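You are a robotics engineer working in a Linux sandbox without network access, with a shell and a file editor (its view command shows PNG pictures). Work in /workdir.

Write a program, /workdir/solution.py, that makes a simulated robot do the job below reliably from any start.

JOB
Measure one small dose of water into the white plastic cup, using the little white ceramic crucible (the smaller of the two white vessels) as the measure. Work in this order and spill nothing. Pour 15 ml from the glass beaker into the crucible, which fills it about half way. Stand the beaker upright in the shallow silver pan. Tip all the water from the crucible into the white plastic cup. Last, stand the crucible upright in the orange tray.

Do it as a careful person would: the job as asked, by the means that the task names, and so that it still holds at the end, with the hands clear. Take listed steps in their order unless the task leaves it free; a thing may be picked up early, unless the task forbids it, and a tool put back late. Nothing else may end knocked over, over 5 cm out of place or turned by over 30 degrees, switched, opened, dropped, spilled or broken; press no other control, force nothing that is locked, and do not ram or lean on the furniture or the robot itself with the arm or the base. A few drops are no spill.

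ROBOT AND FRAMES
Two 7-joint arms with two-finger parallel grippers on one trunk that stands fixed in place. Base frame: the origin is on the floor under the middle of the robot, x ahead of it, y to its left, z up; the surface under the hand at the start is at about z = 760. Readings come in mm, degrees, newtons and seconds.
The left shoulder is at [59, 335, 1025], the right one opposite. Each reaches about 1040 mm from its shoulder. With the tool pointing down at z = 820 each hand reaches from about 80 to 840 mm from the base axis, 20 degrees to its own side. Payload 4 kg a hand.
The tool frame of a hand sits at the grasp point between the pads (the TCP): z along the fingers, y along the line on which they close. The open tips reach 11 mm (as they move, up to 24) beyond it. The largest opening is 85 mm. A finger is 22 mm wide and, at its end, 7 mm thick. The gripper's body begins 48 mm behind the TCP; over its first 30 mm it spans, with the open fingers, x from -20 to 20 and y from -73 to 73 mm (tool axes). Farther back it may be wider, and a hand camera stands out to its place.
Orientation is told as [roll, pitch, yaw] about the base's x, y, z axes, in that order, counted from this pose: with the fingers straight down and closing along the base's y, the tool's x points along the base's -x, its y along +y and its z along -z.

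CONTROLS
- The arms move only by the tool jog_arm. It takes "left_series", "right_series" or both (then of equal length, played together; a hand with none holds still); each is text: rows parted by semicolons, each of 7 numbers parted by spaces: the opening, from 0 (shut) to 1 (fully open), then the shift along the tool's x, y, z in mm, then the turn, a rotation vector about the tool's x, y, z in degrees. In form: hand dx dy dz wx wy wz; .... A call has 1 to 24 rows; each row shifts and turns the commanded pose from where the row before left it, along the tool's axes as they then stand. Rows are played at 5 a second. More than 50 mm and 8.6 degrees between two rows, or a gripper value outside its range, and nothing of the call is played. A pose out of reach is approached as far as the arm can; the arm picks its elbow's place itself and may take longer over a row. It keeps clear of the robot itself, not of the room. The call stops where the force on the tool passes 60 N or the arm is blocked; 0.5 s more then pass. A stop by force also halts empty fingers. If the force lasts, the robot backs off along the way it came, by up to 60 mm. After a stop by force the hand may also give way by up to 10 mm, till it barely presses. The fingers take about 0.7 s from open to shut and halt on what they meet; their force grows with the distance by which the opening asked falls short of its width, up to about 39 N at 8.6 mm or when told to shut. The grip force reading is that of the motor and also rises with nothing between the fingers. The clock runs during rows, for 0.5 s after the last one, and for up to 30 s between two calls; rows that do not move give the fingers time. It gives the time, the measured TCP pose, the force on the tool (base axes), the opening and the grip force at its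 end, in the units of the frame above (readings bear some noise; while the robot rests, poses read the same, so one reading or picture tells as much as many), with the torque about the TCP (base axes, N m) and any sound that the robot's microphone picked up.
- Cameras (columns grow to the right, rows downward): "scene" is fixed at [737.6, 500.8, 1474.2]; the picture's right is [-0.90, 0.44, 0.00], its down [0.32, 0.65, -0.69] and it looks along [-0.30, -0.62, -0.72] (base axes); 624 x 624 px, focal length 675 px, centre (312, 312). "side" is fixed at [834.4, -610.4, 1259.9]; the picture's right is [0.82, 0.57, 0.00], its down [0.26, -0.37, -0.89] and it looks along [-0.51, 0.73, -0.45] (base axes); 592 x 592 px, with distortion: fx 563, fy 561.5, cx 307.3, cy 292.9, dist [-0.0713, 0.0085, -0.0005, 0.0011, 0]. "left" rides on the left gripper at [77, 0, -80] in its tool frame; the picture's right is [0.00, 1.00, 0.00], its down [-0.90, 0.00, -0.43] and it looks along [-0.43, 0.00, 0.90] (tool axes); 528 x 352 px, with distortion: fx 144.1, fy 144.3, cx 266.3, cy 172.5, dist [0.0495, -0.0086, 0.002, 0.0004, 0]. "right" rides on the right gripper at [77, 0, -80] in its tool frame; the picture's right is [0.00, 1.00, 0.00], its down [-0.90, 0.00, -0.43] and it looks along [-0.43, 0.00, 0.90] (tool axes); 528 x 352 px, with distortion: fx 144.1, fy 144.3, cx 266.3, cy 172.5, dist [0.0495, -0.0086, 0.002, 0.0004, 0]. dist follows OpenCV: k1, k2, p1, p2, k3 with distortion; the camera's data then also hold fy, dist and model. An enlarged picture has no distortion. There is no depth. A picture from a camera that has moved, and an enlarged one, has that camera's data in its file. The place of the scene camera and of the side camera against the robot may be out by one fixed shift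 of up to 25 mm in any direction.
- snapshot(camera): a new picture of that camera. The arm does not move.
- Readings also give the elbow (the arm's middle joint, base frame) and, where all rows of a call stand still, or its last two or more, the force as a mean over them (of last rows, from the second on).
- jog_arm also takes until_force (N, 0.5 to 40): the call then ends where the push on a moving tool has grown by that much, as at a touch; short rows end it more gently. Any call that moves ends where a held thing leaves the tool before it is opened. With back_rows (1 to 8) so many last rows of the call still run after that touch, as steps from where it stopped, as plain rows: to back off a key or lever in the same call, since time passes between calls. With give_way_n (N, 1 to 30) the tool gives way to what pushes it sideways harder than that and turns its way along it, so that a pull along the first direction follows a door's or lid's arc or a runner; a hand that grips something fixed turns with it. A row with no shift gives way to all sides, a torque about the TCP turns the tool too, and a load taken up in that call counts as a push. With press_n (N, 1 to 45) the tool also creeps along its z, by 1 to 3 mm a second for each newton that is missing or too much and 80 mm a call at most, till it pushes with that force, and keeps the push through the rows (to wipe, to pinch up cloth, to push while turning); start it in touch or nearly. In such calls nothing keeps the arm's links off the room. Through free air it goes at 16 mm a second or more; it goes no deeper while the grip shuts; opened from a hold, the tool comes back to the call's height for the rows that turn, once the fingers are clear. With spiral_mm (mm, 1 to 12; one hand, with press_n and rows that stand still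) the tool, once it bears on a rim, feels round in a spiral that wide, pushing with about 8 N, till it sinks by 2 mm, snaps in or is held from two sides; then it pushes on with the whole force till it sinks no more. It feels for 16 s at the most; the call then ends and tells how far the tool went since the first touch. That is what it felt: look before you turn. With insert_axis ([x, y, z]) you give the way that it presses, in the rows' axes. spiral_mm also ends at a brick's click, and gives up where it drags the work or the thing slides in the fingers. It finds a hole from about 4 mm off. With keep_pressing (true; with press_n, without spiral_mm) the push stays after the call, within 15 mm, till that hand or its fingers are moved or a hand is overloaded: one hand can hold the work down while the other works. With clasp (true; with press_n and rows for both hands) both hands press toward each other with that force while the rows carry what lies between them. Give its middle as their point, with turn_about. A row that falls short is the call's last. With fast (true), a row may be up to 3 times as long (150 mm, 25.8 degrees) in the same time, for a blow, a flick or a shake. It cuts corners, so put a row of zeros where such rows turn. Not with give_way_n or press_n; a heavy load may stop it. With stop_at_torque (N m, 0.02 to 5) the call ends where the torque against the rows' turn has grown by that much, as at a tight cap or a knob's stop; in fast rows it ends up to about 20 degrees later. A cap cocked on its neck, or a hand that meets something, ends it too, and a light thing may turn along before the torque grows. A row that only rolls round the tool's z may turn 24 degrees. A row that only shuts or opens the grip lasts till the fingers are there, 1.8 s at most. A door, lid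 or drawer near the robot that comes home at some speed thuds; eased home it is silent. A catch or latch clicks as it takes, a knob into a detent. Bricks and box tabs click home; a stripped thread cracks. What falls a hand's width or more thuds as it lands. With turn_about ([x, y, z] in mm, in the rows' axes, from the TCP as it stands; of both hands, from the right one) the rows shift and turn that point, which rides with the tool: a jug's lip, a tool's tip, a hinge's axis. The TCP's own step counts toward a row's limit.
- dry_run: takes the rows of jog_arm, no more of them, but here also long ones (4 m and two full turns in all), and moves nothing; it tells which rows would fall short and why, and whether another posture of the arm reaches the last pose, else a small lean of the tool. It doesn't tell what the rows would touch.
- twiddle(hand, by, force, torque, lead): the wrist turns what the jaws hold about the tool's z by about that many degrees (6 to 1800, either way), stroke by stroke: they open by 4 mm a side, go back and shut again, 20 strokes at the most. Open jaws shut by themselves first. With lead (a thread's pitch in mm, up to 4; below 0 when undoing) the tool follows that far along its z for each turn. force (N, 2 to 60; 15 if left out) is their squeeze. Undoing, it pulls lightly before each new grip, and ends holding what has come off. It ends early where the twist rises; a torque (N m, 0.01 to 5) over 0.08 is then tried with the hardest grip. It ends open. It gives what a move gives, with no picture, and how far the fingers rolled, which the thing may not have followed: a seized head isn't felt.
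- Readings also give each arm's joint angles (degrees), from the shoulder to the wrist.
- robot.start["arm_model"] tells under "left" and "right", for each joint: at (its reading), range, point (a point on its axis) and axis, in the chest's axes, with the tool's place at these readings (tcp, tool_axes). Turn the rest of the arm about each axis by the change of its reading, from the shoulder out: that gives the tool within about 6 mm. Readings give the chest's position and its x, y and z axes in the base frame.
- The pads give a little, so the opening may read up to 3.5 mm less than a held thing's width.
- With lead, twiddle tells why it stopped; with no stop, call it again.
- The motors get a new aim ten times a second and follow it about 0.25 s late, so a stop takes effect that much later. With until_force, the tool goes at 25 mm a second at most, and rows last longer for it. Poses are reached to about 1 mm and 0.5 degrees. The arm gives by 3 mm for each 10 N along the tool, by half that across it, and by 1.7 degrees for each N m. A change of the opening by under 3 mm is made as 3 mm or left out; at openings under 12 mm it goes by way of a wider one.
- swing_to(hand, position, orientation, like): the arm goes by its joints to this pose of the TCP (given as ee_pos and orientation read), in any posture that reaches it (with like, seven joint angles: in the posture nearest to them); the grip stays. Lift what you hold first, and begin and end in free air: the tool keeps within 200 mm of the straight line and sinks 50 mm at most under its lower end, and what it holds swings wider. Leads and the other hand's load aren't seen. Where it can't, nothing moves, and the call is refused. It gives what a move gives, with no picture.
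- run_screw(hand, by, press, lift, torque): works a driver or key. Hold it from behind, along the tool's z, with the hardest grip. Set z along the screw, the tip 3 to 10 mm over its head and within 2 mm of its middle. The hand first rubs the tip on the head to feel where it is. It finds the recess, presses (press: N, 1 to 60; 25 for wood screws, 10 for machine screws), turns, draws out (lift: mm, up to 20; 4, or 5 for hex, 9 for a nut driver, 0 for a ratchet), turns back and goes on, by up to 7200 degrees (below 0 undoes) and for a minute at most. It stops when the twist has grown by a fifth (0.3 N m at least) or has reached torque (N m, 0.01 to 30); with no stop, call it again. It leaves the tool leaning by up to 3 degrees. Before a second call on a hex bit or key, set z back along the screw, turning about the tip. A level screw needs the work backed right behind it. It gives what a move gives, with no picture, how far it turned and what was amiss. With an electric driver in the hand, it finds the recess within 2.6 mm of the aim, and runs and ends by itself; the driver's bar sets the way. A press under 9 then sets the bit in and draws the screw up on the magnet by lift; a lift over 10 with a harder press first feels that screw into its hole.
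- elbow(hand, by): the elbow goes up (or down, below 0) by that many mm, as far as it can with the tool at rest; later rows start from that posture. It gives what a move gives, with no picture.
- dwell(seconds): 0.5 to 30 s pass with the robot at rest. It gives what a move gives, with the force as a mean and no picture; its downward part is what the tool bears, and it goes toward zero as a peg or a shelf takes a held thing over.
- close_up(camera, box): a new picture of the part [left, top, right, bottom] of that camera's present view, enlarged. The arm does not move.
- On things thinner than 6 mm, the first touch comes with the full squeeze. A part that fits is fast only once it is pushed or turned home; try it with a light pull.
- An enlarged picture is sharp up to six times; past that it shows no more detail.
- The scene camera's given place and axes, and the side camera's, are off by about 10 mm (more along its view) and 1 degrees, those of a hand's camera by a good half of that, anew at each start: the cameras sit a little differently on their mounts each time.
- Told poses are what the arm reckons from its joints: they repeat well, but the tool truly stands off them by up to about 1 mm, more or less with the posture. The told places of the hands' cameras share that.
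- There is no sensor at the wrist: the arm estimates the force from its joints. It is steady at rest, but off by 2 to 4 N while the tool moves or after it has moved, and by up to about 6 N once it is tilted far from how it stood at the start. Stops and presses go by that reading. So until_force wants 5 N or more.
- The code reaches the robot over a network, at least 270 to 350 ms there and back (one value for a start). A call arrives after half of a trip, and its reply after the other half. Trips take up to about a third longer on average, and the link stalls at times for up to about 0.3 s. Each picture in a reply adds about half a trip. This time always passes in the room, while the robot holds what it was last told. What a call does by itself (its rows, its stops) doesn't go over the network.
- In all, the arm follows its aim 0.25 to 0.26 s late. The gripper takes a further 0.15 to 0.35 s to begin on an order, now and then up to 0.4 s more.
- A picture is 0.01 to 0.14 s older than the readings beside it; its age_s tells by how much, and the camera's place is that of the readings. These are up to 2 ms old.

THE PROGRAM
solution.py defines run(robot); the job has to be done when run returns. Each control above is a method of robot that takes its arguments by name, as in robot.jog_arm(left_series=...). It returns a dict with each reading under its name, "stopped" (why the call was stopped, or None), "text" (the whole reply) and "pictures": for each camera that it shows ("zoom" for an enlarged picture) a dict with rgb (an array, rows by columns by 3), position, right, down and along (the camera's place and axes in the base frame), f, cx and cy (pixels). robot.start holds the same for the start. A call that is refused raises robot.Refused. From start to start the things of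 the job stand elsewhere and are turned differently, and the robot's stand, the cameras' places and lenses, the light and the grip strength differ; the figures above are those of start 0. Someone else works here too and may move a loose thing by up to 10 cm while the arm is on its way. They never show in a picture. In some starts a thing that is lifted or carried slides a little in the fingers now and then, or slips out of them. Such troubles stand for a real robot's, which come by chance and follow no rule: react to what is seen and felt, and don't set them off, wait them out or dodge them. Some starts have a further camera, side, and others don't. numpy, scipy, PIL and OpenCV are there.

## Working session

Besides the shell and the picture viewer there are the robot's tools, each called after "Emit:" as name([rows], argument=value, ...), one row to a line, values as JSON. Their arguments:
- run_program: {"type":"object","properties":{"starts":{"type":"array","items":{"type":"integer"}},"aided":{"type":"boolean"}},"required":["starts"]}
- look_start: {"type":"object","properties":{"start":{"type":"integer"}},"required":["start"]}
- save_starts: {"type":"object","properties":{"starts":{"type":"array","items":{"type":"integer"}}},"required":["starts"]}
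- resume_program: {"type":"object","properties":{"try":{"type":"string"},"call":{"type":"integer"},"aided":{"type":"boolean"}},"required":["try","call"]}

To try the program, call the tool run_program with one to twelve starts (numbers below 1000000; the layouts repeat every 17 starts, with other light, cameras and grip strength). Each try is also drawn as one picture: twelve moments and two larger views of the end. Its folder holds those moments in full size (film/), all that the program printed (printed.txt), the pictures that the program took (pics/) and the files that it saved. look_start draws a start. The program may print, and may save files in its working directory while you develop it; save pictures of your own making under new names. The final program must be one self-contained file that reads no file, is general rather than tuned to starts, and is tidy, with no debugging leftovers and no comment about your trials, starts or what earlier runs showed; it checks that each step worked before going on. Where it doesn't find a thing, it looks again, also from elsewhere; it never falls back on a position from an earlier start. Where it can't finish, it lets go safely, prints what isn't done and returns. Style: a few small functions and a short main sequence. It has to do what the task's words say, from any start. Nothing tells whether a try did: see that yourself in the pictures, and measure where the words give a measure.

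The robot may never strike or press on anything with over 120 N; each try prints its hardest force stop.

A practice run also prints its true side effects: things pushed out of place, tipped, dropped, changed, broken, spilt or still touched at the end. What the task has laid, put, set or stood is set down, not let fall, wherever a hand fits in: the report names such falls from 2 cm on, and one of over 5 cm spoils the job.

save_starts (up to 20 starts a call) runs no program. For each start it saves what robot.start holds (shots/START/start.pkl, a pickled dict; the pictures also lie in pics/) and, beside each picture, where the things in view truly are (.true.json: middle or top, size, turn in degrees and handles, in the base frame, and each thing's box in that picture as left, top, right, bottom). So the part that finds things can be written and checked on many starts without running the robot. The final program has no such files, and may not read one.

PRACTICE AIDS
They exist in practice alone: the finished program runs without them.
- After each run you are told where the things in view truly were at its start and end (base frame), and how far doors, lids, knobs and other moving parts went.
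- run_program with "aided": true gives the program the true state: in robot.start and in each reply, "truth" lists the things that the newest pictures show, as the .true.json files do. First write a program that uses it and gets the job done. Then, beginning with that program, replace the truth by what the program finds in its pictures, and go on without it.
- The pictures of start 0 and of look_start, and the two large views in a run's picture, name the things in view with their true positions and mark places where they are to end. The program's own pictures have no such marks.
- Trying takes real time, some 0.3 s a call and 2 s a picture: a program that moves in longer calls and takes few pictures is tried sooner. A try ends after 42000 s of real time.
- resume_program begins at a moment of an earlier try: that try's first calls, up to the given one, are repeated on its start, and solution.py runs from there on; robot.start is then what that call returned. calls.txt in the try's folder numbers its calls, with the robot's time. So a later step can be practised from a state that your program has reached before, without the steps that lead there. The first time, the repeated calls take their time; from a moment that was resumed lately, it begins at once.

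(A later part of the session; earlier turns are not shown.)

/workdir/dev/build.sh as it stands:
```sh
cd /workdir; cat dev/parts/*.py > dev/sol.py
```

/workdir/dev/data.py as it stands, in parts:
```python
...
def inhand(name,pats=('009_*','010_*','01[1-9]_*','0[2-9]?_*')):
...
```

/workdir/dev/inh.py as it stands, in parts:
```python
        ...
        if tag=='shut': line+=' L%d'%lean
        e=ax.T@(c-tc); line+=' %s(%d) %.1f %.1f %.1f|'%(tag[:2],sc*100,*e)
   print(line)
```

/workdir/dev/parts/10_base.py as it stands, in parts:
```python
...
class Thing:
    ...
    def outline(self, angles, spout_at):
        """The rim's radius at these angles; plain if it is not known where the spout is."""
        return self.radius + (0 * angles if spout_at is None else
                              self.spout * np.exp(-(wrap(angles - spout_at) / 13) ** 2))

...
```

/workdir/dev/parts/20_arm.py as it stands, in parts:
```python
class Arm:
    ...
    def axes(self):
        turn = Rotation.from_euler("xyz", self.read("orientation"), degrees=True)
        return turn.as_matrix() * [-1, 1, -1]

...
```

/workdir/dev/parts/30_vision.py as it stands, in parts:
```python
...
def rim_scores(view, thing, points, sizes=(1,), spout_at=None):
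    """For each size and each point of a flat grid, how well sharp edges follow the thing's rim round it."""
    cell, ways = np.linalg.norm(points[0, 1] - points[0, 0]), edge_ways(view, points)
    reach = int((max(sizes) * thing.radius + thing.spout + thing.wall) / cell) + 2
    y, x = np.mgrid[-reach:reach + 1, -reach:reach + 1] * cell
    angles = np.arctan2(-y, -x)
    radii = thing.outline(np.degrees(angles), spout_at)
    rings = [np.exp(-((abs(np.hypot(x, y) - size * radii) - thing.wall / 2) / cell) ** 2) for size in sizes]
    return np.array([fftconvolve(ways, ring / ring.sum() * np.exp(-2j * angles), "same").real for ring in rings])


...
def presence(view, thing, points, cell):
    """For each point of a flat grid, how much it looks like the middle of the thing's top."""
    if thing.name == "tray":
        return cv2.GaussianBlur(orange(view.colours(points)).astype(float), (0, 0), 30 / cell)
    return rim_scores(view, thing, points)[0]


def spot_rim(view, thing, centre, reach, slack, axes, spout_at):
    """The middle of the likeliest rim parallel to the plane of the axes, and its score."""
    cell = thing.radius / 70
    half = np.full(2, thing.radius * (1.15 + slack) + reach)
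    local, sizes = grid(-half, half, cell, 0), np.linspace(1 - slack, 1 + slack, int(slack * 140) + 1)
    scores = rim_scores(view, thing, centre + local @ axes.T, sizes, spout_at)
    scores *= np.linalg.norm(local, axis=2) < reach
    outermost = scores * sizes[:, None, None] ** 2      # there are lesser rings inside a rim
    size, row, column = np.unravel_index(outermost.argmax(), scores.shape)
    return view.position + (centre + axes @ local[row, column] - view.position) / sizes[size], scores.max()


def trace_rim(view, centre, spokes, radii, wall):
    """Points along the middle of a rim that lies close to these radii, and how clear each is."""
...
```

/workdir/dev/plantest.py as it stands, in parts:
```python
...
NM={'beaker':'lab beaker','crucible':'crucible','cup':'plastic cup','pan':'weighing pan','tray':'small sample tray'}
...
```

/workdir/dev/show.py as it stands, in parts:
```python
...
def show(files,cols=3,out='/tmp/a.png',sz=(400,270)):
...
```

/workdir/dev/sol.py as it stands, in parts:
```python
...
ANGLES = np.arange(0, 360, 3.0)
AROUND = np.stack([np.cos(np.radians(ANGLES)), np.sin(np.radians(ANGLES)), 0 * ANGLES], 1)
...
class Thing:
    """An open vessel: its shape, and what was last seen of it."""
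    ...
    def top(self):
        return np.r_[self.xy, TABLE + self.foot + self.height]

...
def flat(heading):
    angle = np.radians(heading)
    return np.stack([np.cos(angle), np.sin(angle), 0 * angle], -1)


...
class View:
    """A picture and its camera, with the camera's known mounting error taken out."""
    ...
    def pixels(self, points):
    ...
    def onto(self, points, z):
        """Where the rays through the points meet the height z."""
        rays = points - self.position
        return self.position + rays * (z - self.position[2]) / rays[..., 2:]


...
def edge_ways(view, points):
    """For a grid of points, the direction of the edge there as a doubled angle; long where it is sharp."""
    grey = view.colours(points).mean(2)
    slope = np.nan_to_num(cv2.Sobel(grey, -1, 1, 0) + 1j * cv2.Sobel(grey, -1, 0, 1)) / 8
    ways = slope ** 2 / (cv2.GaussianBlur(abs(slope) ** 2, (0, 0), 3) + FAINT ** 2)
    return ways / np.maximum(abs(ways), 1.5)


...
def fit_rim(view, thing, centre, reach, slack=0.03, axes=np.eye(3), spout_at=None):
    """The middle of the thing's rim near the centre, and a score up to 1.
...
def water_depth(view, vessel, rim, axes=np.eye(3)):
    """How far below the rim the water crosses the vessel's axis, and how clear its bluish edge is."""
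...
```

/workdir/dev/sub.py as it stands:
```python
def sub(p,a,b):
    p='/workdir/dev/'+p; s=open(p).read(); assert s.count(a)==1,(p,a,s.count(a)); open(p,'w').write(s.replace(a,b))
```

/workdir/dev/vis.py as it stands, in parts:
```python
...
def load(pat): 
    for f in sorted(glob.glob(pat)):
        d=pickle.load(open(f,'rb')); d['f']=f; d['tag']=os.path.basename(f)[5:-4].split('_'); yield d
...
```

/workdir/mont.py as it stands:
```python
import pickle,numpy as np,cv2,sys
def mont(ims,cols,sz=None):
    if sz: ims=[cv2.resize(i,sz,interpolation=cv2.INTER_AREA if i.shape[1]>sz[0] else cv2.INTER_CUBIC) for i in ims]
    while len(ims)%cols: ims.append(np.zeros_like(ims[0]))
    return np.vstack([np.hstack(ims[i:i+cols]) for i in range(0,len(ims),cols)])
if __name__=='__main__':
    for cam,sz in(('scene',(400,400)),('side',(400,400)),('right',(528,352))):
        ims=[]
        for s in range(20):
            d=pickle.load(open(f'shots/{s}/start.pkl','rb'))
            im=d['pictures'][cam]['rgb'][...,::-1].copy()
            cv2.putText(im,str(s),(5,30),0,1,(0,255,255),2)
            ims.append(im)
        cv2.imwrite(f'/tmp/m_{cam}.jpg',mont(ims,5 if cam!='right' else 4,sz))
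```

```bash
cd /workdir && cat dev/data.py dev/prof4.py dev/show.py dev/plantest.py
```

```text
from plantest import *
import glob,os,warnings; warnings.simplefilter('ignore')
from collections import defaultdict
np.set_printoptions(suppress=True,precision=1,linewidth=200)
def stateaxes(d,side):
    st=d['state']; return np.array(st[side+'_ee_pos']),Rotation.from_euler('xyz',st[side+'_orientation'],degrees=True).as_matrix()*[-1,1,-1]
def inhand(name,pats=('009_*','010_*','01[1-9]_*','0[2-9]?_*')):
    G=pickle.load(open('/workdir/dev/G.pkl','rb'))[0]
    for f in sorted(f for p in pats for f in glob.glob(f'/workdir/runs/{p}/p*_{name}.pkl')):
        d=pickle.load(open(f,'rb')); side=d['kw']['camera']; tag=os.path.basename(f).split('_')[1]
        if 'ctx' in d:
            if 'grip' not in d['ctx']: continue
            (lean,rim),err=d['ctx']['grip'],d['ctx']['err']
        else:
            if tag not in('shut','raised','lifted','carried','turned','tilt') or 'grip' not in d or (name=='crucible')!=(d['grip'][1]@d['grip'][1]<300): continue
            (lean,rim),err=d['grip'],G[os.path.dirname(f),side]
        if NM[name] not in d['truth']: continue
        t=mk()[name]; p,R=stateaxes(d,side); ax=R@tool_axes(np.array([0,lean])).T
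        tc=np.array(d['truth'][NM[name]]['centre'])+ax[:,2]*(t.height/2+.3)-(2*ax[:,0] if name=='beaker' else 0)
        if np.linalg.norm(tc-p-R@rim)<9: yield dict(f=f[14:-4],v=View(d['pic'],err),t=t,tc=tc,guess=p+R@rim,ax=ax,lean=lean,d=d)
from data import *
import matplotlib; matplotlib.use('Agg'); import matplotlib.pyplot as plt
D=list(inhand('beaker')); fig,axs=plt.subplots(2,5,figsize=(16,6))
for x in D:
    v,t,ax=x['v'],x['t'],x['ax']; c,sc=fit_rim(v,t,x['guess'],12,.12,ax,0)
    ang,off=np.mgrid[0:360:.5,-6:6:.2]; pts=x['tc']+(t.outline(ang,0)+off)[...,None]*(flat(ang)@ax.T)
    bad=abs((ax.T@(c-x['tc']))[2])>2.5; k=x['lean']//10
    if bad: print(x['f'],x['lean'],ax.T@(c-x['tc']))
    axs[0,k].plot(off[0],edge_ways(v,pts).real.mean(0),'r' if bad else 'k',lw=.5); axs[1,k].plot(off[0],np.nanmedian(v.colours(pts).mean(2),0),'r' if bad else 'k',lw=.5)
for a in axs.ravel(): a.grid()
plt.tight_layout(); plt.savefig('/tmp/a.png')
import pickle,cv2,numpy as np,sys,glob
sys.path.insert(0,'/workdir')
from mont import mont
def get(f):
    if f.endswith('.png') or f.endswith('.jpg'): return cv2.imread(f)
    r=pickle.load(open(f if f.endswith('.pkl') else f+'.pkl','rb'))
    return (r['pic'] if 'pic' in r else list(r['pictures'].values())[0])['rgb'][...,::-1].copy()
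def show(files,cols=3,out='/tmp/a.png',sz=(400,270)):
    ims=[]
    for f in files:
        p=get(f) if isinstance(f,str) else f
        k=min(sz[0]/p.shape[1],sz[1]/p.shape[0])
        p=cv2.resize(p,None,fx=k,fy=k,interpolation=cv2.INTER_AREA)[:sz[1],:sz[0]]
        q=np.zeros((sz[1],sz[0],3),np.uint8); q[:p.shape[0],:p.shape[1]]=p
        if isinstance(f,str): cv2.putText(q,f.split('start')[-1][:-4],(3,14),0,.45,(0,255,255),1)
        ims.append(q)
    cv2.imwrite(out,mont(ims,cols))
if __name__=='__main__':
    show([f for n in sys.argv[2:] for f in sorted(glob.glob('/workdir/runs/'+n))],int(sys.argv[1]))
import sys,pickle,time; sys.path.insert(0,'/workdir/dev')
from sol import *
from geo import truth
np.set_printoptions(suppress=True,precision=0,linewidth=200)
class R: pass
def mk():
    return dict(tray=Thing('tray',3,24,2,4,half=(53.5,33.5)),beaker=Thing('beaker',34.5,95,1.7,spout=3.7,bore=33,hold=27),pan=Thing('pan',44.3,15,0.7,4),cup=Thing('cup',31.6,61,0.8),crucible=Thing('crucible',20.15,40,1.4,bore=17.95,taper=.115,hold=9))
NM={'beaker':'lab beaker','crucible':'crucible','cup':'plastic cup','pan':'weighing pan','tray':'small sample tray'}
def setup(s):
    r=R(); r.start=pickle.load(open(f'/workdir/shots/{s}/start.pkl','rb')); T=mk(); tr=truth(s)
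    for k,t in T.items(): t.xy=np.array(tr[NM[k]]['centre'][:2]); t.heading=wrap(tr[NM[k]]['yaw']+180)
    return r,T
def setj(arm,j,pose):
    arm.reading=dict(arm.reading); s=arm.side
    arm.reading[s+'_joint angles']=j; arm.reading[s+'_ee_pos']=pose[:3]; arm.heading=pose[3]
    arm.reading[s+'_orientation']=Rotation.from_matrix(tool_axes(pose)*[-1,1,-1]).as_euler('xyz',degrees=True)
def put(arm,pose):
    j=arm.read('joint angles')[None]; j,l,t=arm.rehearse(j,np.zeros(1),np.array([[arm.pose,pose]]),[]); setj(arm,j[0],pose); return l[0]
def toured(r,T,side):
    a=Arm(r,side,list(T.values())); l=[]; setj(a,np.array(REST_JOINTS,float),REST*a.mirror*1.)
    for p in [*TOUR,REST]:
        c=best_course(a,[Step(free_paths,p*a.mirror)]); setj(a,c.joints,c.pose); l+=['%.0f(%d)'%(c.leeway,c.legs[0][0])]
    return a,' '.join(l)+str(c.joints)
def desc(c): return 'cost %.2f lee %.0f lean %d '%(c.cost,c.leeway,c.grip.lean)+' '.join('(%d h%d)'%(l,p[-1][3]) for l,p,g in c.legs)
def bjob(T): return [Step(grasp_paths,T['beaker']),Step(pour_paths,T['crucible']),Step(place_paths,T['pan'])]
def cjob(T): return [Step(grasp_paths,T['crucible']),Step(pour_paths,T['cup']),Step(place_paths,T['tray'])]
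if __name__=='__main__':
  for s in range(17):
    r,T=setup(s); T['beaker'].depths=[45]; t0=time.time(); (L,l1),(Rt,l2)=toured(r,T,'left'),toured(r,T,'right')
    c=[best_course(a,[Step(free_paths,READY*a.mirror)]+bjob(T)) for a in (L,Rt)]; T['beaker'].xy=T['pan'].xy; T['crucible'].depths=[12]
    c+=[best_course(a,[Step(free_paths,READY*a.mirror)]+cjob(T)) for a in (L,Rt)]
    print(s,l1,l2,'| bL %.0f bR'%c[0].leeway,desc(c[1]),'| cL',desc(c[2]),'cR %.0f'%c[3].leeway,'%.0fs'%(time.time()-t0),flush=True)
```

```bash
cd /workdir && ls runs/011_start4 | grep -v '^p[0-9]'; ls runs/011_start4/film | head -3; cat runs/011_start4/printed.txt; python3 -c "
import pickle,glob
d=pickle.load(open(sorted(glob.glob('runs/011_start4/p*stand*beaker.pkl'))[-1],'rb'))
for k,v in d['truth'].items(): print(v)
"; ls runs
```

```text
__pycache__
calls.txt
ev.txt
film
film.png
log.txt
pics
printed.txt
sol_used.py
solution.py
start.pkl
00_0s.png
01_24s.png
02_34s.png
16.0 ml are in the crucible
Stopped: the left arm has no clear way. Not done: g (cup), g (tray)
calls 120 clock 266 real 1194
{'name': 'lab beaker', 'centre': [599.0, -212.0, 811.0], 'size': [75.0, 71.0, 95.0], 'yaw': 155.0, 'tilt': 0, 'foot_top_z': [764.0, 859.0]}
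{'name': 'crucible', 'centre': [541.0, 134.0, 780.0], 'size': [42.0, 42.0, 40.0], 'yaw': 166.0, 'tilt': 0, 'foot_top_z': [760.0, 800.0]}
{'name': 'weighing pan', 'centre': [597.0, -211.0, 767.0], 'size': [90.0, 90.0, 15.0], 'yaw': -148.0, 'tilt': 0, 'foot_top_z': [760.0, 775.0]}
{'name': 'plastic cup', 'centre': [482.0, 252.0, 790.0], 'size': [64.0, 62.0, 61.0], 'yaw': -115.0, 'tilt': 0, 'foot_top_z': [760.0, 821.0]}
{'name': 'small sample tray', 'centre': [378.0, 117.0, 772.0], 'size': [115.0, 75.0, 24.0], 'yaw': 166.0, 'tilt': 0, 'foot_top_z': [760.0, 784.0]}
{'name': 'bench cloth', 'centre': [363.0, 618.0, 901.0], 'corners': [[469.0, 532.0, 901.0], [447.0, 728.0, 901.0], [250.0, 707.0, 901.0], [272.0, 511.0, 901.0]], 'top_z': 902.0, 'own_corners': [[250.0, 707.0, 901.0], [272.0, 511.0, 901.0], [469.0, 532.0, 901.0], [447.0, 728.0, 901.0]], 'lies_open': 1.0}
{'name': 'focus knob', 'centre': [410.0, 760.0, 948.0], 'handles': [[410.0, 753.0, 948.0]], 'moves': 'turns', 'axis': [0.0, 1.0, 0.0], 'pivot': [410.0, 770.0, 948.0], 'now': 0.0, 'shut_open': [0.0, 270.0]}
{'name': 'metallurgical microscope power switch', 'centre': [335.0, 800.0, 941.0], 'handles': [[330.0, 800.0, 940.0]], 'moves': 'turns', 'axis': [0.0, 1.0, 0.0], 'pivot': [340.0, 800.0, 942.0], 'now': -0.0, 'shut_open': [0.0, 24.0]}
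{'name': 'keyboard', 'centre': [510.0, -540.0, 773.0], 'size': [440.0, 135.0, 26.0], 'yaw': -87.0, 'tilt': 0, 'foot_top_z': [760.0, 786.0]}
{'name': 'flat monitor', 'centre': [760.0, -600.0, 920.0], 'size': [430.0, 152.0, 320.0], 'yaw': -93.0, 'tilt': 0, 'foot_top_z': [760.0, 1080.0]}
002_start0
003_start0
004_start0
005_start0
006_start0
007_start17
007_start34
007_start51
007_start68
009_start10
009_start2
010_start1
010_start11
010_start15
010_start16
010_start4
010_start6
011_start10
011_start11
011_start2
011_start33
011_start4
011_start6
```

```bash
cd /workdir && cat dev/lvl2.py | head -60; ls *.md *.txt 2>/dev/null; ls
```

```text
from vis2 import *
G,A=pickle.load(open('/workdir/dev/G.pkl','rb'))
def stateaxes(d,side):
    st=d['state']; return np.array(st[side+'_ee_pos']),Rotation.from_euler('xyz',st[side+'_orientation'],degrees=True).as_matrix()*[-1,1,-1]
for run in RUNS:
  line=run[-7:]
  for side in('left','right'):
    for d in load(f'{run}/p*_*_{side}_beaker.pkl'):
        t=tru(d,'beaker'); v=View(d['pic'],G[run,side]); tag=d['tag'][0]
        if standing(d):
            c,sc=fit_rim(v,t,t.top,14,spout_at=t.heading); ax=np.eye(3)
            if sc>.3: s=spout_scores(v,t,c); e=wrap(ANGLES[s.argmax()]-t.heading); tag+='' if abs(e)<7 else '!'
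        else:
            p,R=stateaxes(d,side); lean,rim=d['grip']; ax=R@tool_axes(np.array([0,lean])).T
            c,sc=fit_rim(v,t,p+R@rim,12,.12,ax,0)
            if tag=='shut': line+=' L%d'%lean
        if sc>.25: dd,k=water_depth(v,t,c,ax); line+=' %s %.1f(%d)'%(tag[:6],dd,k*1000)
  print(line)
dev
lst.py
mont.py
pics
runs
shots
solution.py
start0
```

```bash
cd /workdir/dev && sh build.sh && cat > lvl3.py <<'E'
from data import *
for x in inhand('beaker',('011_*',)):
    v,t,ax=x['v'],x['t'],x['ax']; c,sc=fit_rim(v,t,x['guess'],12,.12,ax,0)
    if ax[2,2]>.99:
        dd,k=water_depth(v,t,c,ax); print(x['f'],x['lean'],'%.1f (%d)'%(dd,k*1000),ax.T@(c-x['tc']))
E
python3 lvl3.py; cd ..; python3 dev/show.py 4 '011_start4/p*measu*crucible.pkl' '011_start11/p*measu*crucible.pkl'
```

```text
011_start10/p067_take_left_beaker 40 45.0 (63) [ 0.5 -0.5  1.2]
011_start10/p069_take_left_beaker 40 44.9 (74) [ 1.  -0.2  1. ]
011_start10/p071_take_left_beaker 40 44.7 (81) [ 1.  -1.   1.1]
011_start10/p075_measu_left_beaker 40 44.3 (83) [ 1.  -1.2  0.4]
011_start10/p092_stand_left_beaker 40 49.6 (90) [ 1.3 -1.2  1.2]
011_start10/p095_stand_left_beaker 40 49.0 (83) [ 0.8 -0.9  0.9]
011_start11/p070_take_left_beaker 30 45.5 (48) [-0.6 -0.1 -0.1]
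011_start11/p072_take_left_beaker 30 45.6 (58) [-1.2 -0.6  0.2]
011_start11/p074_take_left_beaker 30 45.5 (67) [-1.5  0.1 -0. ]
011_start11/p080_measu_left_beaker 30 45.5 (70) [-0.2 -0.5  0.2]
011_start11/p110_stand_left_beaker 30 53.8 (32) [-3.  -0.6 -0. ]
011_start11/p113_stand_left_beaker 30 53.8 (38) [-2.3 -0.2  0. ]
011_start4/p068_take_left_beaker 40 40.1 (74) [-1.4  0.7 -5.7]
011_start4/p070_take_left_beaker 40 40.6 (73) [-0.8 -0.3 -6.4]
011_start4/p072_take_left_beaker 40 44.5 (113) [-0.4 -0.3 -1.6]
011_start4/p078_measu_left_beaker 40 3.0 (58) [-0.1  0.4 -0.4]
011_start4/p101_stand_left_beaker 40 45.6 (77) [-1.7 -0.  -5.5]
011_start4/p104_stand_left_beaker 40 45.8 (83) [-1.4 -0.3 -6.2]
011_start6/p071_take_left_beaker 30 45.4 (85) [-2.2 -1.1 -1.1]
011_start6/p073_take_left_beaker 30 45.5 (91) [-1.8 -1.2 -1.3]
011_start6/p075_take_left_beaker 30 45.5 (90) [-1.6 -1.2 -0.7]
011_start6/p079_measu_left_beaker 30 45.5 (92) [-1.6 -0.5 -0.6]
011_start6/p102_stand_left_beaker 30 50.6 (87) [-1.9 -0.5 -1.3]
011_start6/p105_stand_left_beaker 30 50.5 (95) [-1.1  0.  -1.6]
```

View /tmp/a.png

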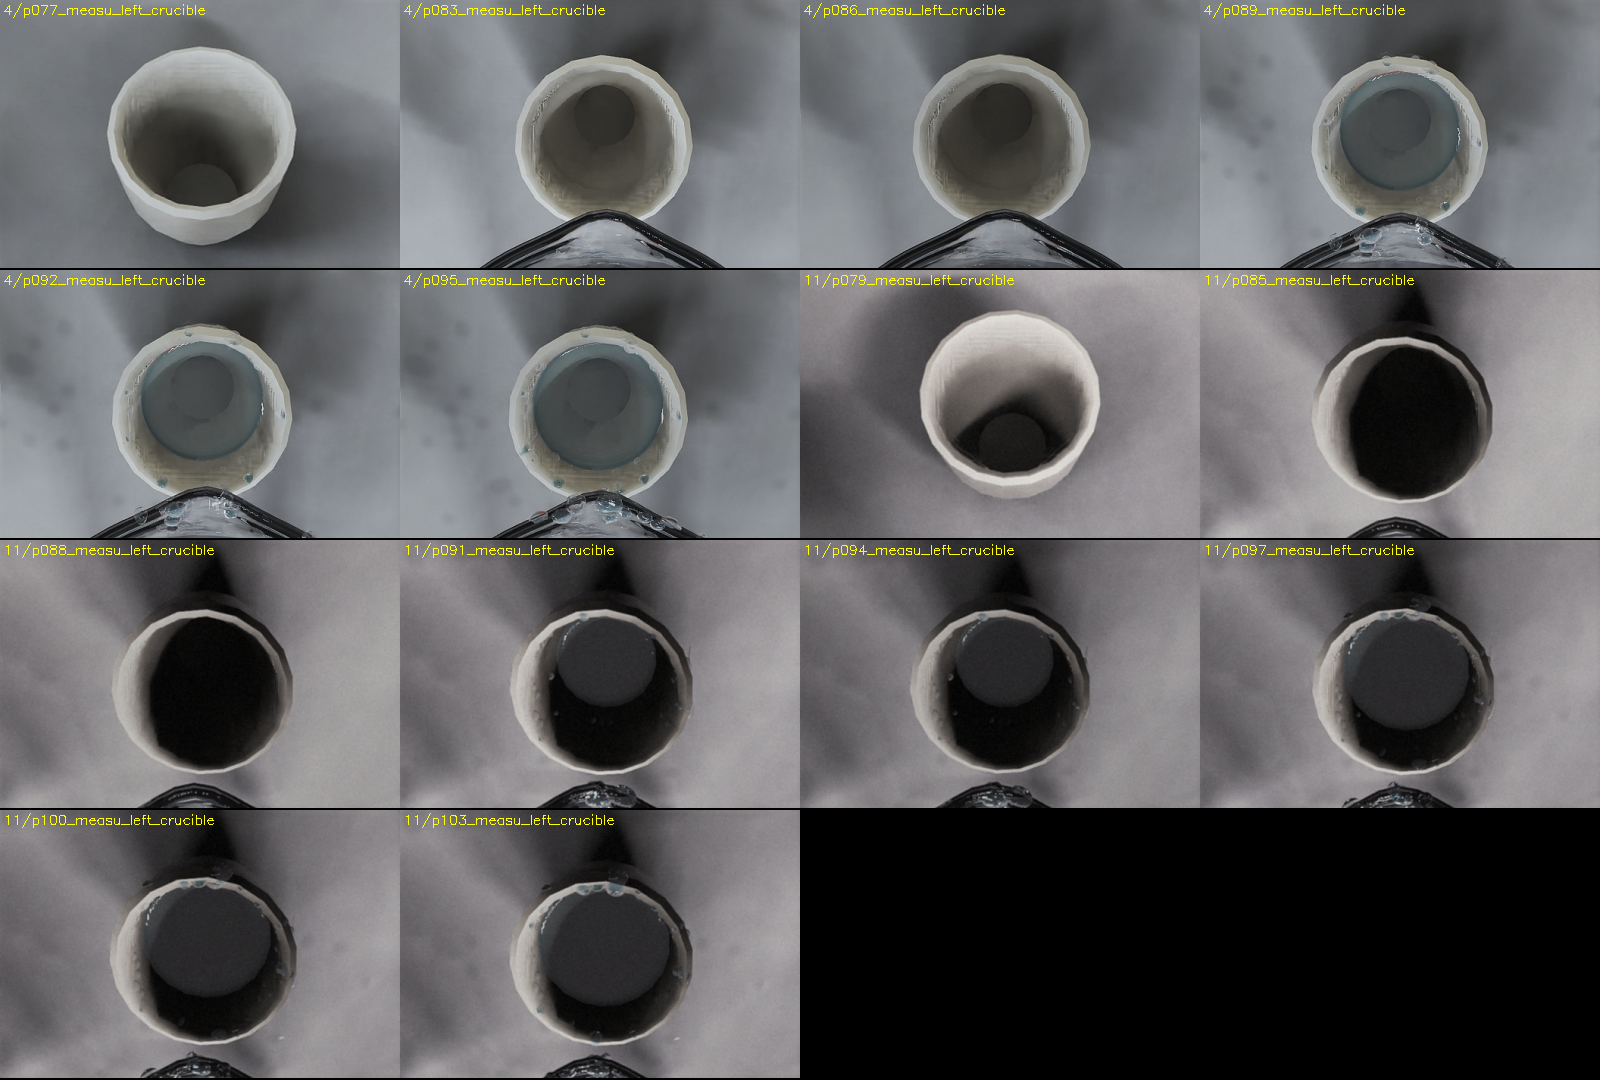

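```bash
cd /workdir/dev && cat > prof4.py <<'E'
from data import *
from show import show
D=list(inhand('beaker')); ims=[]
for x in D:
    v,t,ax=x['v'],x['t'],x['ax']; c,sc=fit_rim(v,t,x['guess'],12,.12,ax,0)
    bad=abs((ax.T@(c-x['tc']))[2])>2.5
    if bad or x['f'].endswith('p072_take_left_beaker'):
        print(x['f'],x['lean'],ax.T@(c-x['tc']),'%.2f'%sc)
        im=v.picture['rgb'][...,::-1].copy()
        for cc,col in((c,(0,0,255)),(x['tc'],(0,255,0))):
            for p in v.pixels(cc+t.outline(ANGLES,0)[:,None]*(AROUND@ax.T))[::3]: cv2.circle(im,tuple(int(q) for q in p),1,col,-1)
        ims.append(im)
print(len(D)); show(ims[:4],2,sz=(700,520))
E
python3 prof4.py
```

```text
011_start11/p072_take_left_beaker 30 [-1.2 -0.6  0.2] 0.57
011_start11/p086_measu_left_beaker 30 [-2.2  0.4 -2.8] 0.38
011_start4/p068_take_left_beaker 40 [-1.4  0.7 -5.7] 0.62
011_start4/p070_take_left_beaker 40 [-0.8 -0.3 -6.4] 0.66
011_start4/p072_take_left_beaker 40 [-0.4 -0.3 -1.6] 0.63
011_start4/p101_stand_left_beaker 40 [-1.7 -0.  -5.5] 0.59
011_start4/p104_stand_left_beaker 40 [-1.4 -0.3 -6.2] 0.63
73
```

View /tmp/a.png

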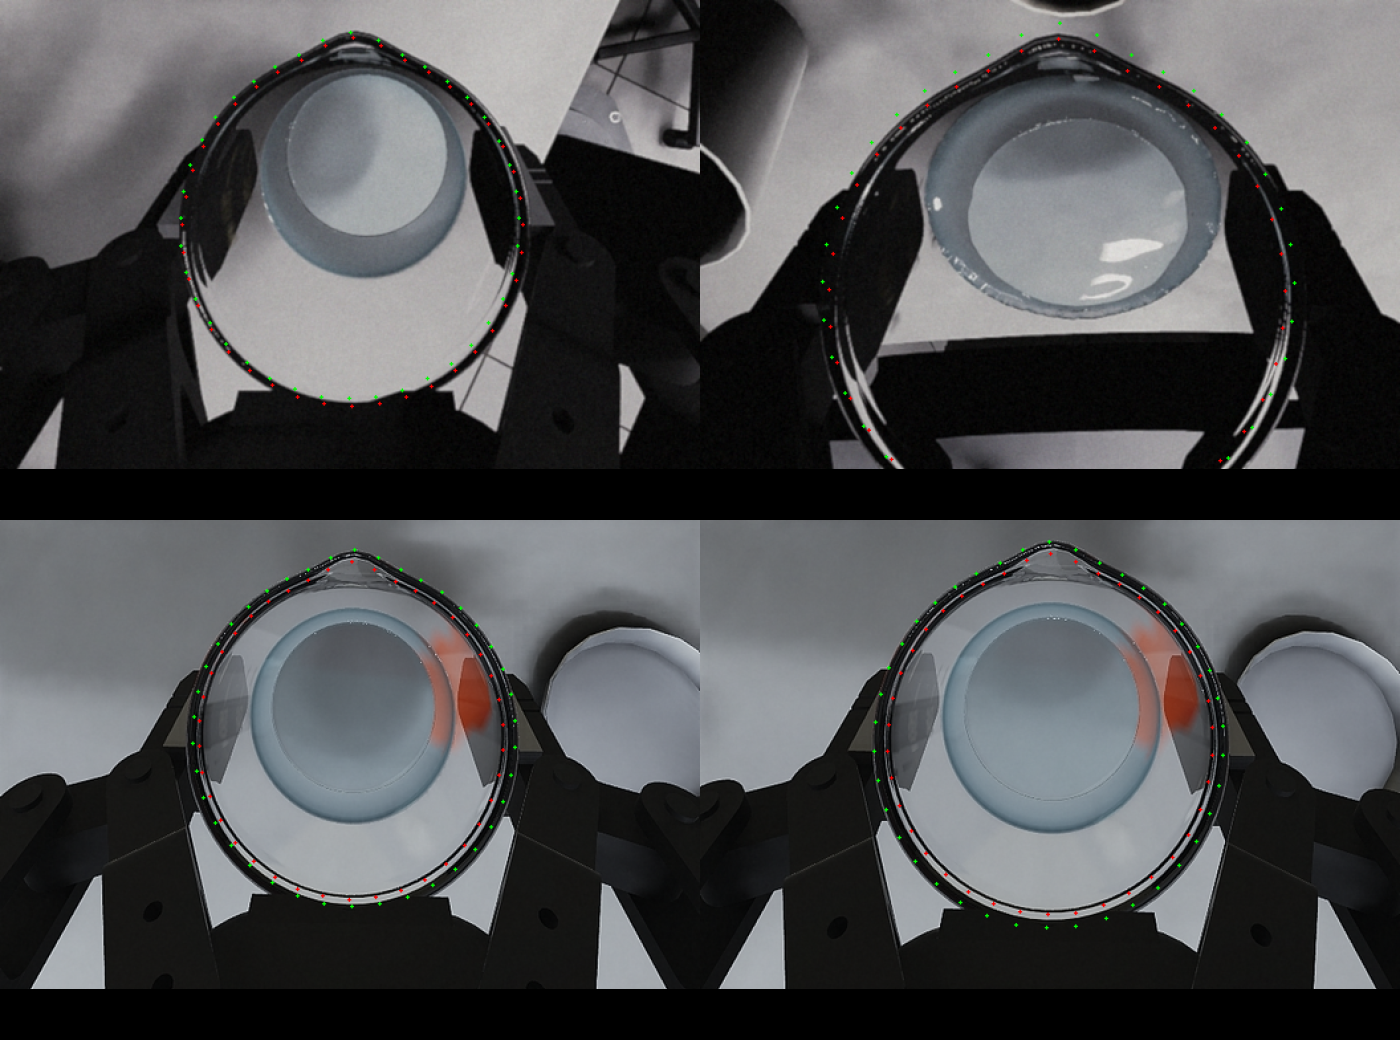

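```bash
cd /workdir/dev && cat >> data.py <<'E'
def standing(pats=('01[1-9]_*','0[2-9]?_*')):
    for f in sorted(f for p in pats for f in glob.glob(f'/workdir/runs/{p}/p*.pkl')):
        d=pickle.load(open(f,'rb')); c=d.get('ctx',{})
        if 'reach' not in c or c['name']=='tray' or NM[c['name']] not in d['truth'] or not c['err'].any(): continue
        t=Thing(**c['thing']); x=d['truth'][NM[t.name]]
        tc=np.r_[x['centre'][:2],t.top[2]]-(2*flat(x['yaw']+180) if t.spout else 0)
        yield dict(f=f[14:-4],v=View(d['pic'],c['err']),t=t,tc=tc,guess=t.top,reach=c['reach'],d=d)
E
cat > ring2.py <<'E'
from data import *
import sol
def mkscore(lam,lo):
  def rim_scores(view, thing, points, sizes=(1,), spout_at=None):
    cell, ways = np.linalg.norm(points[0, 1] - points[0, 0]), edge_ways(view, points)
    reach = int((max(sizes) * thing.radius + thing.spout + thing.wall+4) / cell) + 2
    y, x = np.mgrid[-reach:reach + 1, -reach:reach + 1] * cell
    angles = np.arctan2(-y, -x)
    radii = thing.outline(np.degrees(angles), spout_at); out=[]
    for size in sizes:
        off=np.hypot(x, y) - size * radii
        ring=np.exp(-((abs(off) - thing.wall / 2) / cell) ** 2); moat=np.exp(-((off-thing.wall/2-lo*cell)/(1.5*cell))**2)
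        out+=[fftconvolve(ways,(ring/ring.sum()-lam*moat/moat.sum())*np.exp(-2j*angles),'same').real/size**2]
    return np.array(out)
  return rim_scores
DB=list(inhand('beaker')); DC=list(inhand('crucible')); DS=list(standing()); print(len(DB),len(DC),len(DS))
for lam,lo in((0,3),(.5,3),(.5,4),(1,4),(.8,3.5)):
    sol.rim_scores=mkscore(lam,lo); line='%.1f %.1f'%(lam,lo)
    for nm,D in(('B',DB),('C',DC)):
        e=[];s=[]
        for x in D:
            c,sc=fit_rim(x['v'],x['t'],x['guess'],12,.12,x['ax'],0); e+=[x['ax'].T@(c-x['tc'])]; s+=[sc]
        e=np.array(e); line+=' | %s z %s bad %d sc %s'%(nm,np.percentile(e[:,2],[0,10,50,90,100]),(abs(e[:,2])>3).sum(),np.percentile(s,[0,10,50])*100)
    print(line)
    for nm in('beaker','crucible','cup','pan'):
        e=[];s=[]
        for x in DS:
            if x['t'].name==nm:
                c,sc=fit_rim(x['v'],x['t'],x['guess'],x['reach']); e+=[np.linalg.norm(x['v'].onto(c,x['tc'][2])-x['tc'])]; s+=[sc]
        if e: print('   ',nm,len(e),np.sort(e)[-3:],np.percentile(s,[0,10,50])*100)
E
time python3 ring2.py
```

```text
73 55 50
0.0 3.0 | B z [-6.5 -5.5 -1.1  0.2  1.4] bad 16 sc [33.4 38.3 52. ] | C z [-2.9 -0.3  0.6  1.5  1.7] bad 0 sc [36.6 41.9 50.3]
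    beaker 16 [1.7 1.8 2.3] [52.6 52.9 57. ]
    crucible 26 [ 2.1 15.9 45. ] [ 6.9 36.2 46.6]
    pan 8 [1.2 1.3 8.4] [37.5 39.9 50.8]
0.5 3.0 | B z [-6.2 -1.3 -0.6  0.9  1.7] bad 1 sc [25.2 32.  44.5] | C z [-1.7 -0.2  0.6  1.5  1.7] bad 0 sc [32.8 35.9 43.8]
    beaker 16 [1.7 1.7 1.9] [40.7 42.1 48.5]
    crucible 26 [ 2.  15.9 45. ] [ 6.  33.  41.9]
    pan 8 [1.2 1.4 8.4] [31.8 34.8 41.8]
0.5 4.0 | B z [-2.1 -1.3 -0.7  0.9  1.7] bad 0 sc [25.7 33.8 46.5] | C z [-1.7 -0.2  0.6  1.5  1.7] bad 0 sc [32.8 36.7 44.1]
    beaker 16 [1.6 1.7 1.9] [42.7 44.5 50.9]
    crucible 26 [ 2.1 15.1 15.9] [ 5.8 35.7 45.1]
    pan 8 [1.2 1.3 8.4] [31.4 35.  42.7]
1.0 4.0 | B z [-2.1 -1.3 -0.7  1.   2.1] bad 0 sc [21.2 30.4 43. ] | C z [-1.7 -0.2  0.6  1.5  4.8] bad 1 sc [26.6 31.6 38.5]
    beaker 16 [1.6 1.7 1.9] [35.  38.4 48.8]
    crucible 26 [ 2.1  5.3 15.1] [ 7.9 34.1 43.9]
    pan 8 [1.2 1.3 1.4] [25.6 29.9 36. ]
0.8 3.5 | B z [-2.1 -1.3 -0.7  1.   1.7] bad 0 sc [22.9 31.3 43.3] | C z [-1.7 -0.2  0.6  1.5  4.8] bad 1 sc [28.9 33.1 40.4]
    beaker 16 [1.6 1.7 1.9] [36.7 39.1 48.4]
    crucible 26 [ 2.1  5.3 15.1] [ 6.7 33.3 43. ]
    pan 8 [1.2 1.3 1.4] [28.6 32.2 38.2]
real	1m40.886s
user	1m38.080s
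sys	0m2.871s
```

```bash
cd /workdir/dev && cat > ed1.py <<'E'
from sub import sub
sub('parts/30_vision.py','''    reach = int((max(sizes) * thing.radius + thing.spout + thing.wall) / cell) + 2
    y, x = np.mgrid[-reach:reach + 1, -reach:reach + 1] * cell
    angles = np.arctan2(-y, -x)
    radii = thing.outline(np.degrees(angles), spout_at)
    rings = [np.exp(-((abs(np.hypot(x, y) - size * radii) - thing.wall / 2) / cell) ** 2) for size in sizes]
    return np.array([fftconvolve(ways, ring / ring.sum() * np.exp(-2j * angles), "same").real for ring in rings])
''','''    reach = int((max(sizes) * thing.radius + thing.spout + thing.wall) / cell) + 8
    y, x = np.mgrid[-reach:reach + 1, -reach:reach + 1] * cell
    angles = np.arctan2(-y, -x)
    for size in sizes:
        aside = (abs(np.hypot(x, y) - size * thing.outline(np.degrees(angles), spout_at)) - thing.wall / 2) / cell
        ring = np.exp(-aside ** 2)
        beyond = np.exp(-((aside - 4) / 1.5) ** 2) * (np.hypot(x, y) > size * thing.radius + thing.spout * 0)
        kernel = ring / ring.sum() - 0.6 * beyond / beyond.sum()    # a ring with another round it is no rim
        yield fftconvolve(ways, kernel * np.exp(-2j * angles), "same").real
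''')
sub('parts/30_vision.py','''        aside = (abs(np.hypot(x, y) - size * thing.outline(np.degrees(angles), spout_at)) - thing.wall / 2) / cell
        ring = np.exp(-aside ** 2)
        beyond = np.exp(-((aside - 4) / 1.5) ** 2) * (np.hypot(x, y) > size * thing.radius + thing.spout * 0)
''','''        aside = np.hypot(x, y) - size * thing.outline(np.degrees(angles), spout_at)
        ring = np.exp(-((abs(aside) - thing.wall / 2) / cell) ** 2)
        beyond = np.exp(-(((aside - thing.wall / 2) / cell - 4) / 1.5) ** 2)
''')
sub('parts/30_vision.py','return rim_scores(view, thing, points)[0]','return next(rim_scores(view, thing, points))')
sub('parts/30_vision.py','''    scores = rim_scores(view, thing, centre + local @ axes.T, sizes, spout_at)
    scores *= np.linalg.norm(local, axis=2) < reach
    outermost = scores * sizes[:, None, None] ** 2      # there are lesser rings inside a rim
    size, row, column = np.unravel_index(outermost.argmax(), scores.shape)
''','''    scores = np.array([*rim_scores(view, thing, centre + local @ axes.T, sizes, spout_at)])
    scores *= np.linalg.norm(local, axis=2) < reach
    size, row, column = np.unravel_index(scores.argmax(), scores.shape)
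''')
E
python3 ed1.py; sh build.sh; cat > piv.py <<'E'
from data import *
def pivot_fit(view,thing,centre,axes):
    radii=thing.outline(ANGLES,0); piv=0
    def turned(a): return axes@Rotation.from_euler('y',a,degrees=True).as_matrix()
    def misses(u):
        middle=u[:3]; n=turned(u[3])[:,2]; rays=points-view.position
        met=view.position+rays*((middle-view.position)@n/(rays@n))[:,None]
        return (np.linalg.norm(met-middle,axis=1)-radii)*clear
    u=np.r_[centre,0]
    for _ in range(3):
        points,clear=trace_rim(view,u[:3],AROUND@turned(u[3]).T,radii,thing.wall)
        u=least_squares(misses,u,loss='cauchy',f_scale=.15).x
    return u
for nm in('beaker','crucible'):
  last=None
  for x in inhand(nm):
    c,sc=fit_rim(x['v'],x['t'],x['guess'],12,.12,x['ax'],0); u=pivot_fit(x['v'],x['t'],c,x['ax'])
    run=x['f'].split('/')[0]; cmd=np.degrees(np.arccos(x['ax'][2,2])); tt=x['d']['truth'][NM[nm]]['tilt']
    if run!=last: print('\n',nm,run,x['lean'],end=': '); last=run
    print('%.1f(%d/%.0f)'%(u[3],tt,cmd),end=' ')
E
python3 piv.py
```

```text
 beaker 009_start10 30: -1.0(0/0) 
 beaker 009_start2 20: 2.0(0/0) 1.2(0/0) 2.7(30/30) 3.2(40/40) 2.1(0/0) 
 beaker 010_start1 40: -0.4(0/0) -0.6(0/0) -0.7(0/0) 0.0(29/30) 0.8(39/40) -2.0(0/0) 
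 beaker 010_start11 10: 1.6(0/0) 2.3(0/0) 2.1(0/0) 1.9(0/0) 0.9(30/30) 0.6(40/40) 2.0(0/0) 
 beaker 010_start16 10: 1.5(0/0) 1.5(0/0) 1.8(0/0) 1.3(30/30) 0.8(39/40) 1.3(1/0) 
 beaker 010_start4 40: -3.8(0/0) -3.8(0/0) -3.4(0/0) -5.0(30/30) -1.5(40/40) -2.6(0/0) 
 beaker 010_start6 20: 2.1(0/0) 2.2(0/0) 2.1(0/0) 3.7(30/30) 1.3(40/40) 1.7(0/0) 
 beaker 011_start10 40: -4.3(1/0) -4.4(1/0) -4.1(0/0) -1.2(0/0) -0.1(30/30) -5.4(41/41) -0.4(0/0) -3.3(0/0) 
 beaker 011_start11 30: 1.4(0/0) 1.1(1/0) 1.1(0/0) 1.9(0/0) 2.7(30/29) 0.7(38/41) 2.9(38/41) 2.3(38/40) -1.2(6/0) -1.1(6/0) 
 beaker 011_start4 40: -0.4(1/0) -0.8(0/0) 0.4(0/0) 3.1(0/0) 1.7(29/29) -3.0(40/40) -2.5(40/40) 0.2(0/0) -0.7(0/0) 
 beaker 011_start6 30: 1.9(0/0) 1.9(0/0) 1.9(0/0) 1.7(0/0) 2.0(29/29) 3.5(40/41) 4.4(40/41) 1.4(0/0) 2.1(0/0) 
 crucible 009_start10 45: 9.0(1/0) 9.6(1/0) 2.3(30/30) -7.6(110/110) 3.4(1/0) 
 crucible 009_start2 35: -1.8(0/0) -2.9(0/0) -3.0(1/0) 6.7(0/1) 5.7(0/1) 4.5(30/30) 7.9(110/110) 5.0(0/0) 
 crucible 010_start1 35: -4.2(0/0) -4.5(1/0) -4.3(0/0) -4.5(30/30) -7.4(105/110) -7.7(6/0) 
 crucible 010_start11 35: -0.2(0/0) -1.3(1/0) -1.8(1/0) -4.4(1/0) -1.8(0/0) -2.4(0/0) -4.9(0/0) -1.5(30/30) -2.6(110/110) -6.0(2/0) 
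 crucible 010_start15 45: 4.3(0/0) 5.6(0/0) 5.7(0/1) 3.5(0/0) 
 crucible 010_start16 45: 5.9(0/1) 7.3(1/0) 9.0(2/0) 9.4(2/0) 10.2(1/0) 10.7(0/0) 11.6(0/0) 2.0(30/30) 6.1(110/110) 3.7(0/0) 
 crucible 010_start4 35: -1.5(1/1) -2.5(0/0) -2.9(0/0) -3.1(30/30) -1.7(109/110) -3.8(1/0) 
 crucible 010_start6 45: 5.1(0/0) 6.4(0/0) 5.9(0/0) 3.8(30/30) 2.6(110/110) 4.5(0/0) 
```

```bash
cd /workdir/dev && cat > piv2.py <<'E'
from data import *
last=None
for x in inhand('beaker'):
    v,t=x['v'],x['t']; c,sc=fit_rim(v,t,x['guess'],12,.12,x['ax'],0)
    R=[(*water_depth(v,t,c,x['ax']@Rotation.from_euler('y',p,degrees=True).as_matrix())[::-1],p) for p in range(-10,11)]; k,dd,p=max(R)
    run=x['f'].split('/')[0]; cmd=np.degrees(np.arccos(x['ax'][2,2])); tt=x['d']['truth'][NM['beaker']]['tilt']
    if run!=last: print('\n',run,x['lean'],end=': '); last=run
    print('%d %.1f k%d (%d/%.0f) |'%(p,dd,k*1000,tt,cmd),end=' ')
E
time python3 piv2.py
```

```text
 009_start10 30: 0 45.0 k55 (0/0) | 
 009_start2 20: 0 45.7 k62 (0/0) | -2 43.1 k46 (0/0) | 0 45.0 k48 (30/30) | 5 46.7 k27 (40/40) | 0 45.4 k67 (0/0) | 
 010_start1 40: 0 45.0 k61 (0/0) | 0 45.0 k62 (0/0) | 0 45.0 k63 (0/0) | 0 45.3 k70 (29/30) | 1 44.6 k49 (39/40) | -1 44.1 k62 (0/0) | 
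 010_start11 10: -2 43.8 k52 (0/0) | -1 44.1 k51 (0/0) | -2 43.5 k63 (0/0) | -1 44.3 k73 (0/0) | 0 44.0 k39 (30/30) | -9 38.7 k17 (40/40) | -1 44.1 k66 (0/0) | 
 010_start16 10: -1 44.9 k36 (0/0) | -1 45.0 k44 (0/0) | -1 45.0 k45 (0/0) | 2 47.4 k48 (30/30) | 3 45.3 k31 (39/40) | -1 44.9 k52 (1/0) | 
 010_start4 40: 0 44.6 k76 (0/0) | 0 44.7 k79 (0/0) | 0 44.6 k83 (0/0) | 0 44.9 k94 (30/30) | 2 44.2 k53 (40/40) | 0 45.0 k83 (0/0) | 
 010_start6 20: 1 45.8 k54 (0/0) | 1 45.8 k60 (0/0) | 1 45.9 k63 (0/0) | 0 43.7 k46 (30/30) | 2 43.4 k30 (40/40) | 0 45.1 k63 (0/0) | 
 011_start10 40: 0 45.0 k63 (1/0) | 0 44.9 k74 (1/0) | 0 44.7 k81 (0/0) | 0 44.3 k83 (0/0) | 1 45.2 k87 (30/30) | 2 44.8 k60 (41/41) | 0 49.6 k90 (0/0) | 0 49.0 k83 (0/0) | 
 011_start11 30: -1 44.2 k53 (0/0) | -1 44.4 k64 (1/0) | -1 44.4 k71 (0/0) | -1 44.3 k71 (0/0) | 0 45.1 k85 (30/29) | -2 43.2 k62 (38/41) | -2 44.2 k61 (38/41) | -2 46.3 k58 (38/40) | -3 49.2 k58 (6/0) | -3 49.1 k61 (6/0) | 
 011_start4 40: 0 44.3 k100 (1/0) | 0 44.7 k107 (0/0) | 0 44.5 k113 (0/0) | -8 3.0 k61 (0/0) | 0 45.7 k44 (29/29) | 1 43.4 k64 (40/40) | 1 46.6 k58 (40/40) | 0 49.9 k104 (0/0) | 0 49.7 k108 (0/0) | 
 011_start6 30: 0 45.4 k85 (0/0) | 0 45.5 k91 (0/0) | 0 45.5 k90 (0/0) | 0 45.5 k92 (0/0) | 0 45.8 k51 (29/29) | 1 42.0 k41 (40/41) | 2 46.5 k37 (40/41) | -1 49.4 k90 (0/0) | 0 50.5 k95 (0/0) | 
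real	0m34.620s
user	0m27.906s
sys	0m6.740s
```

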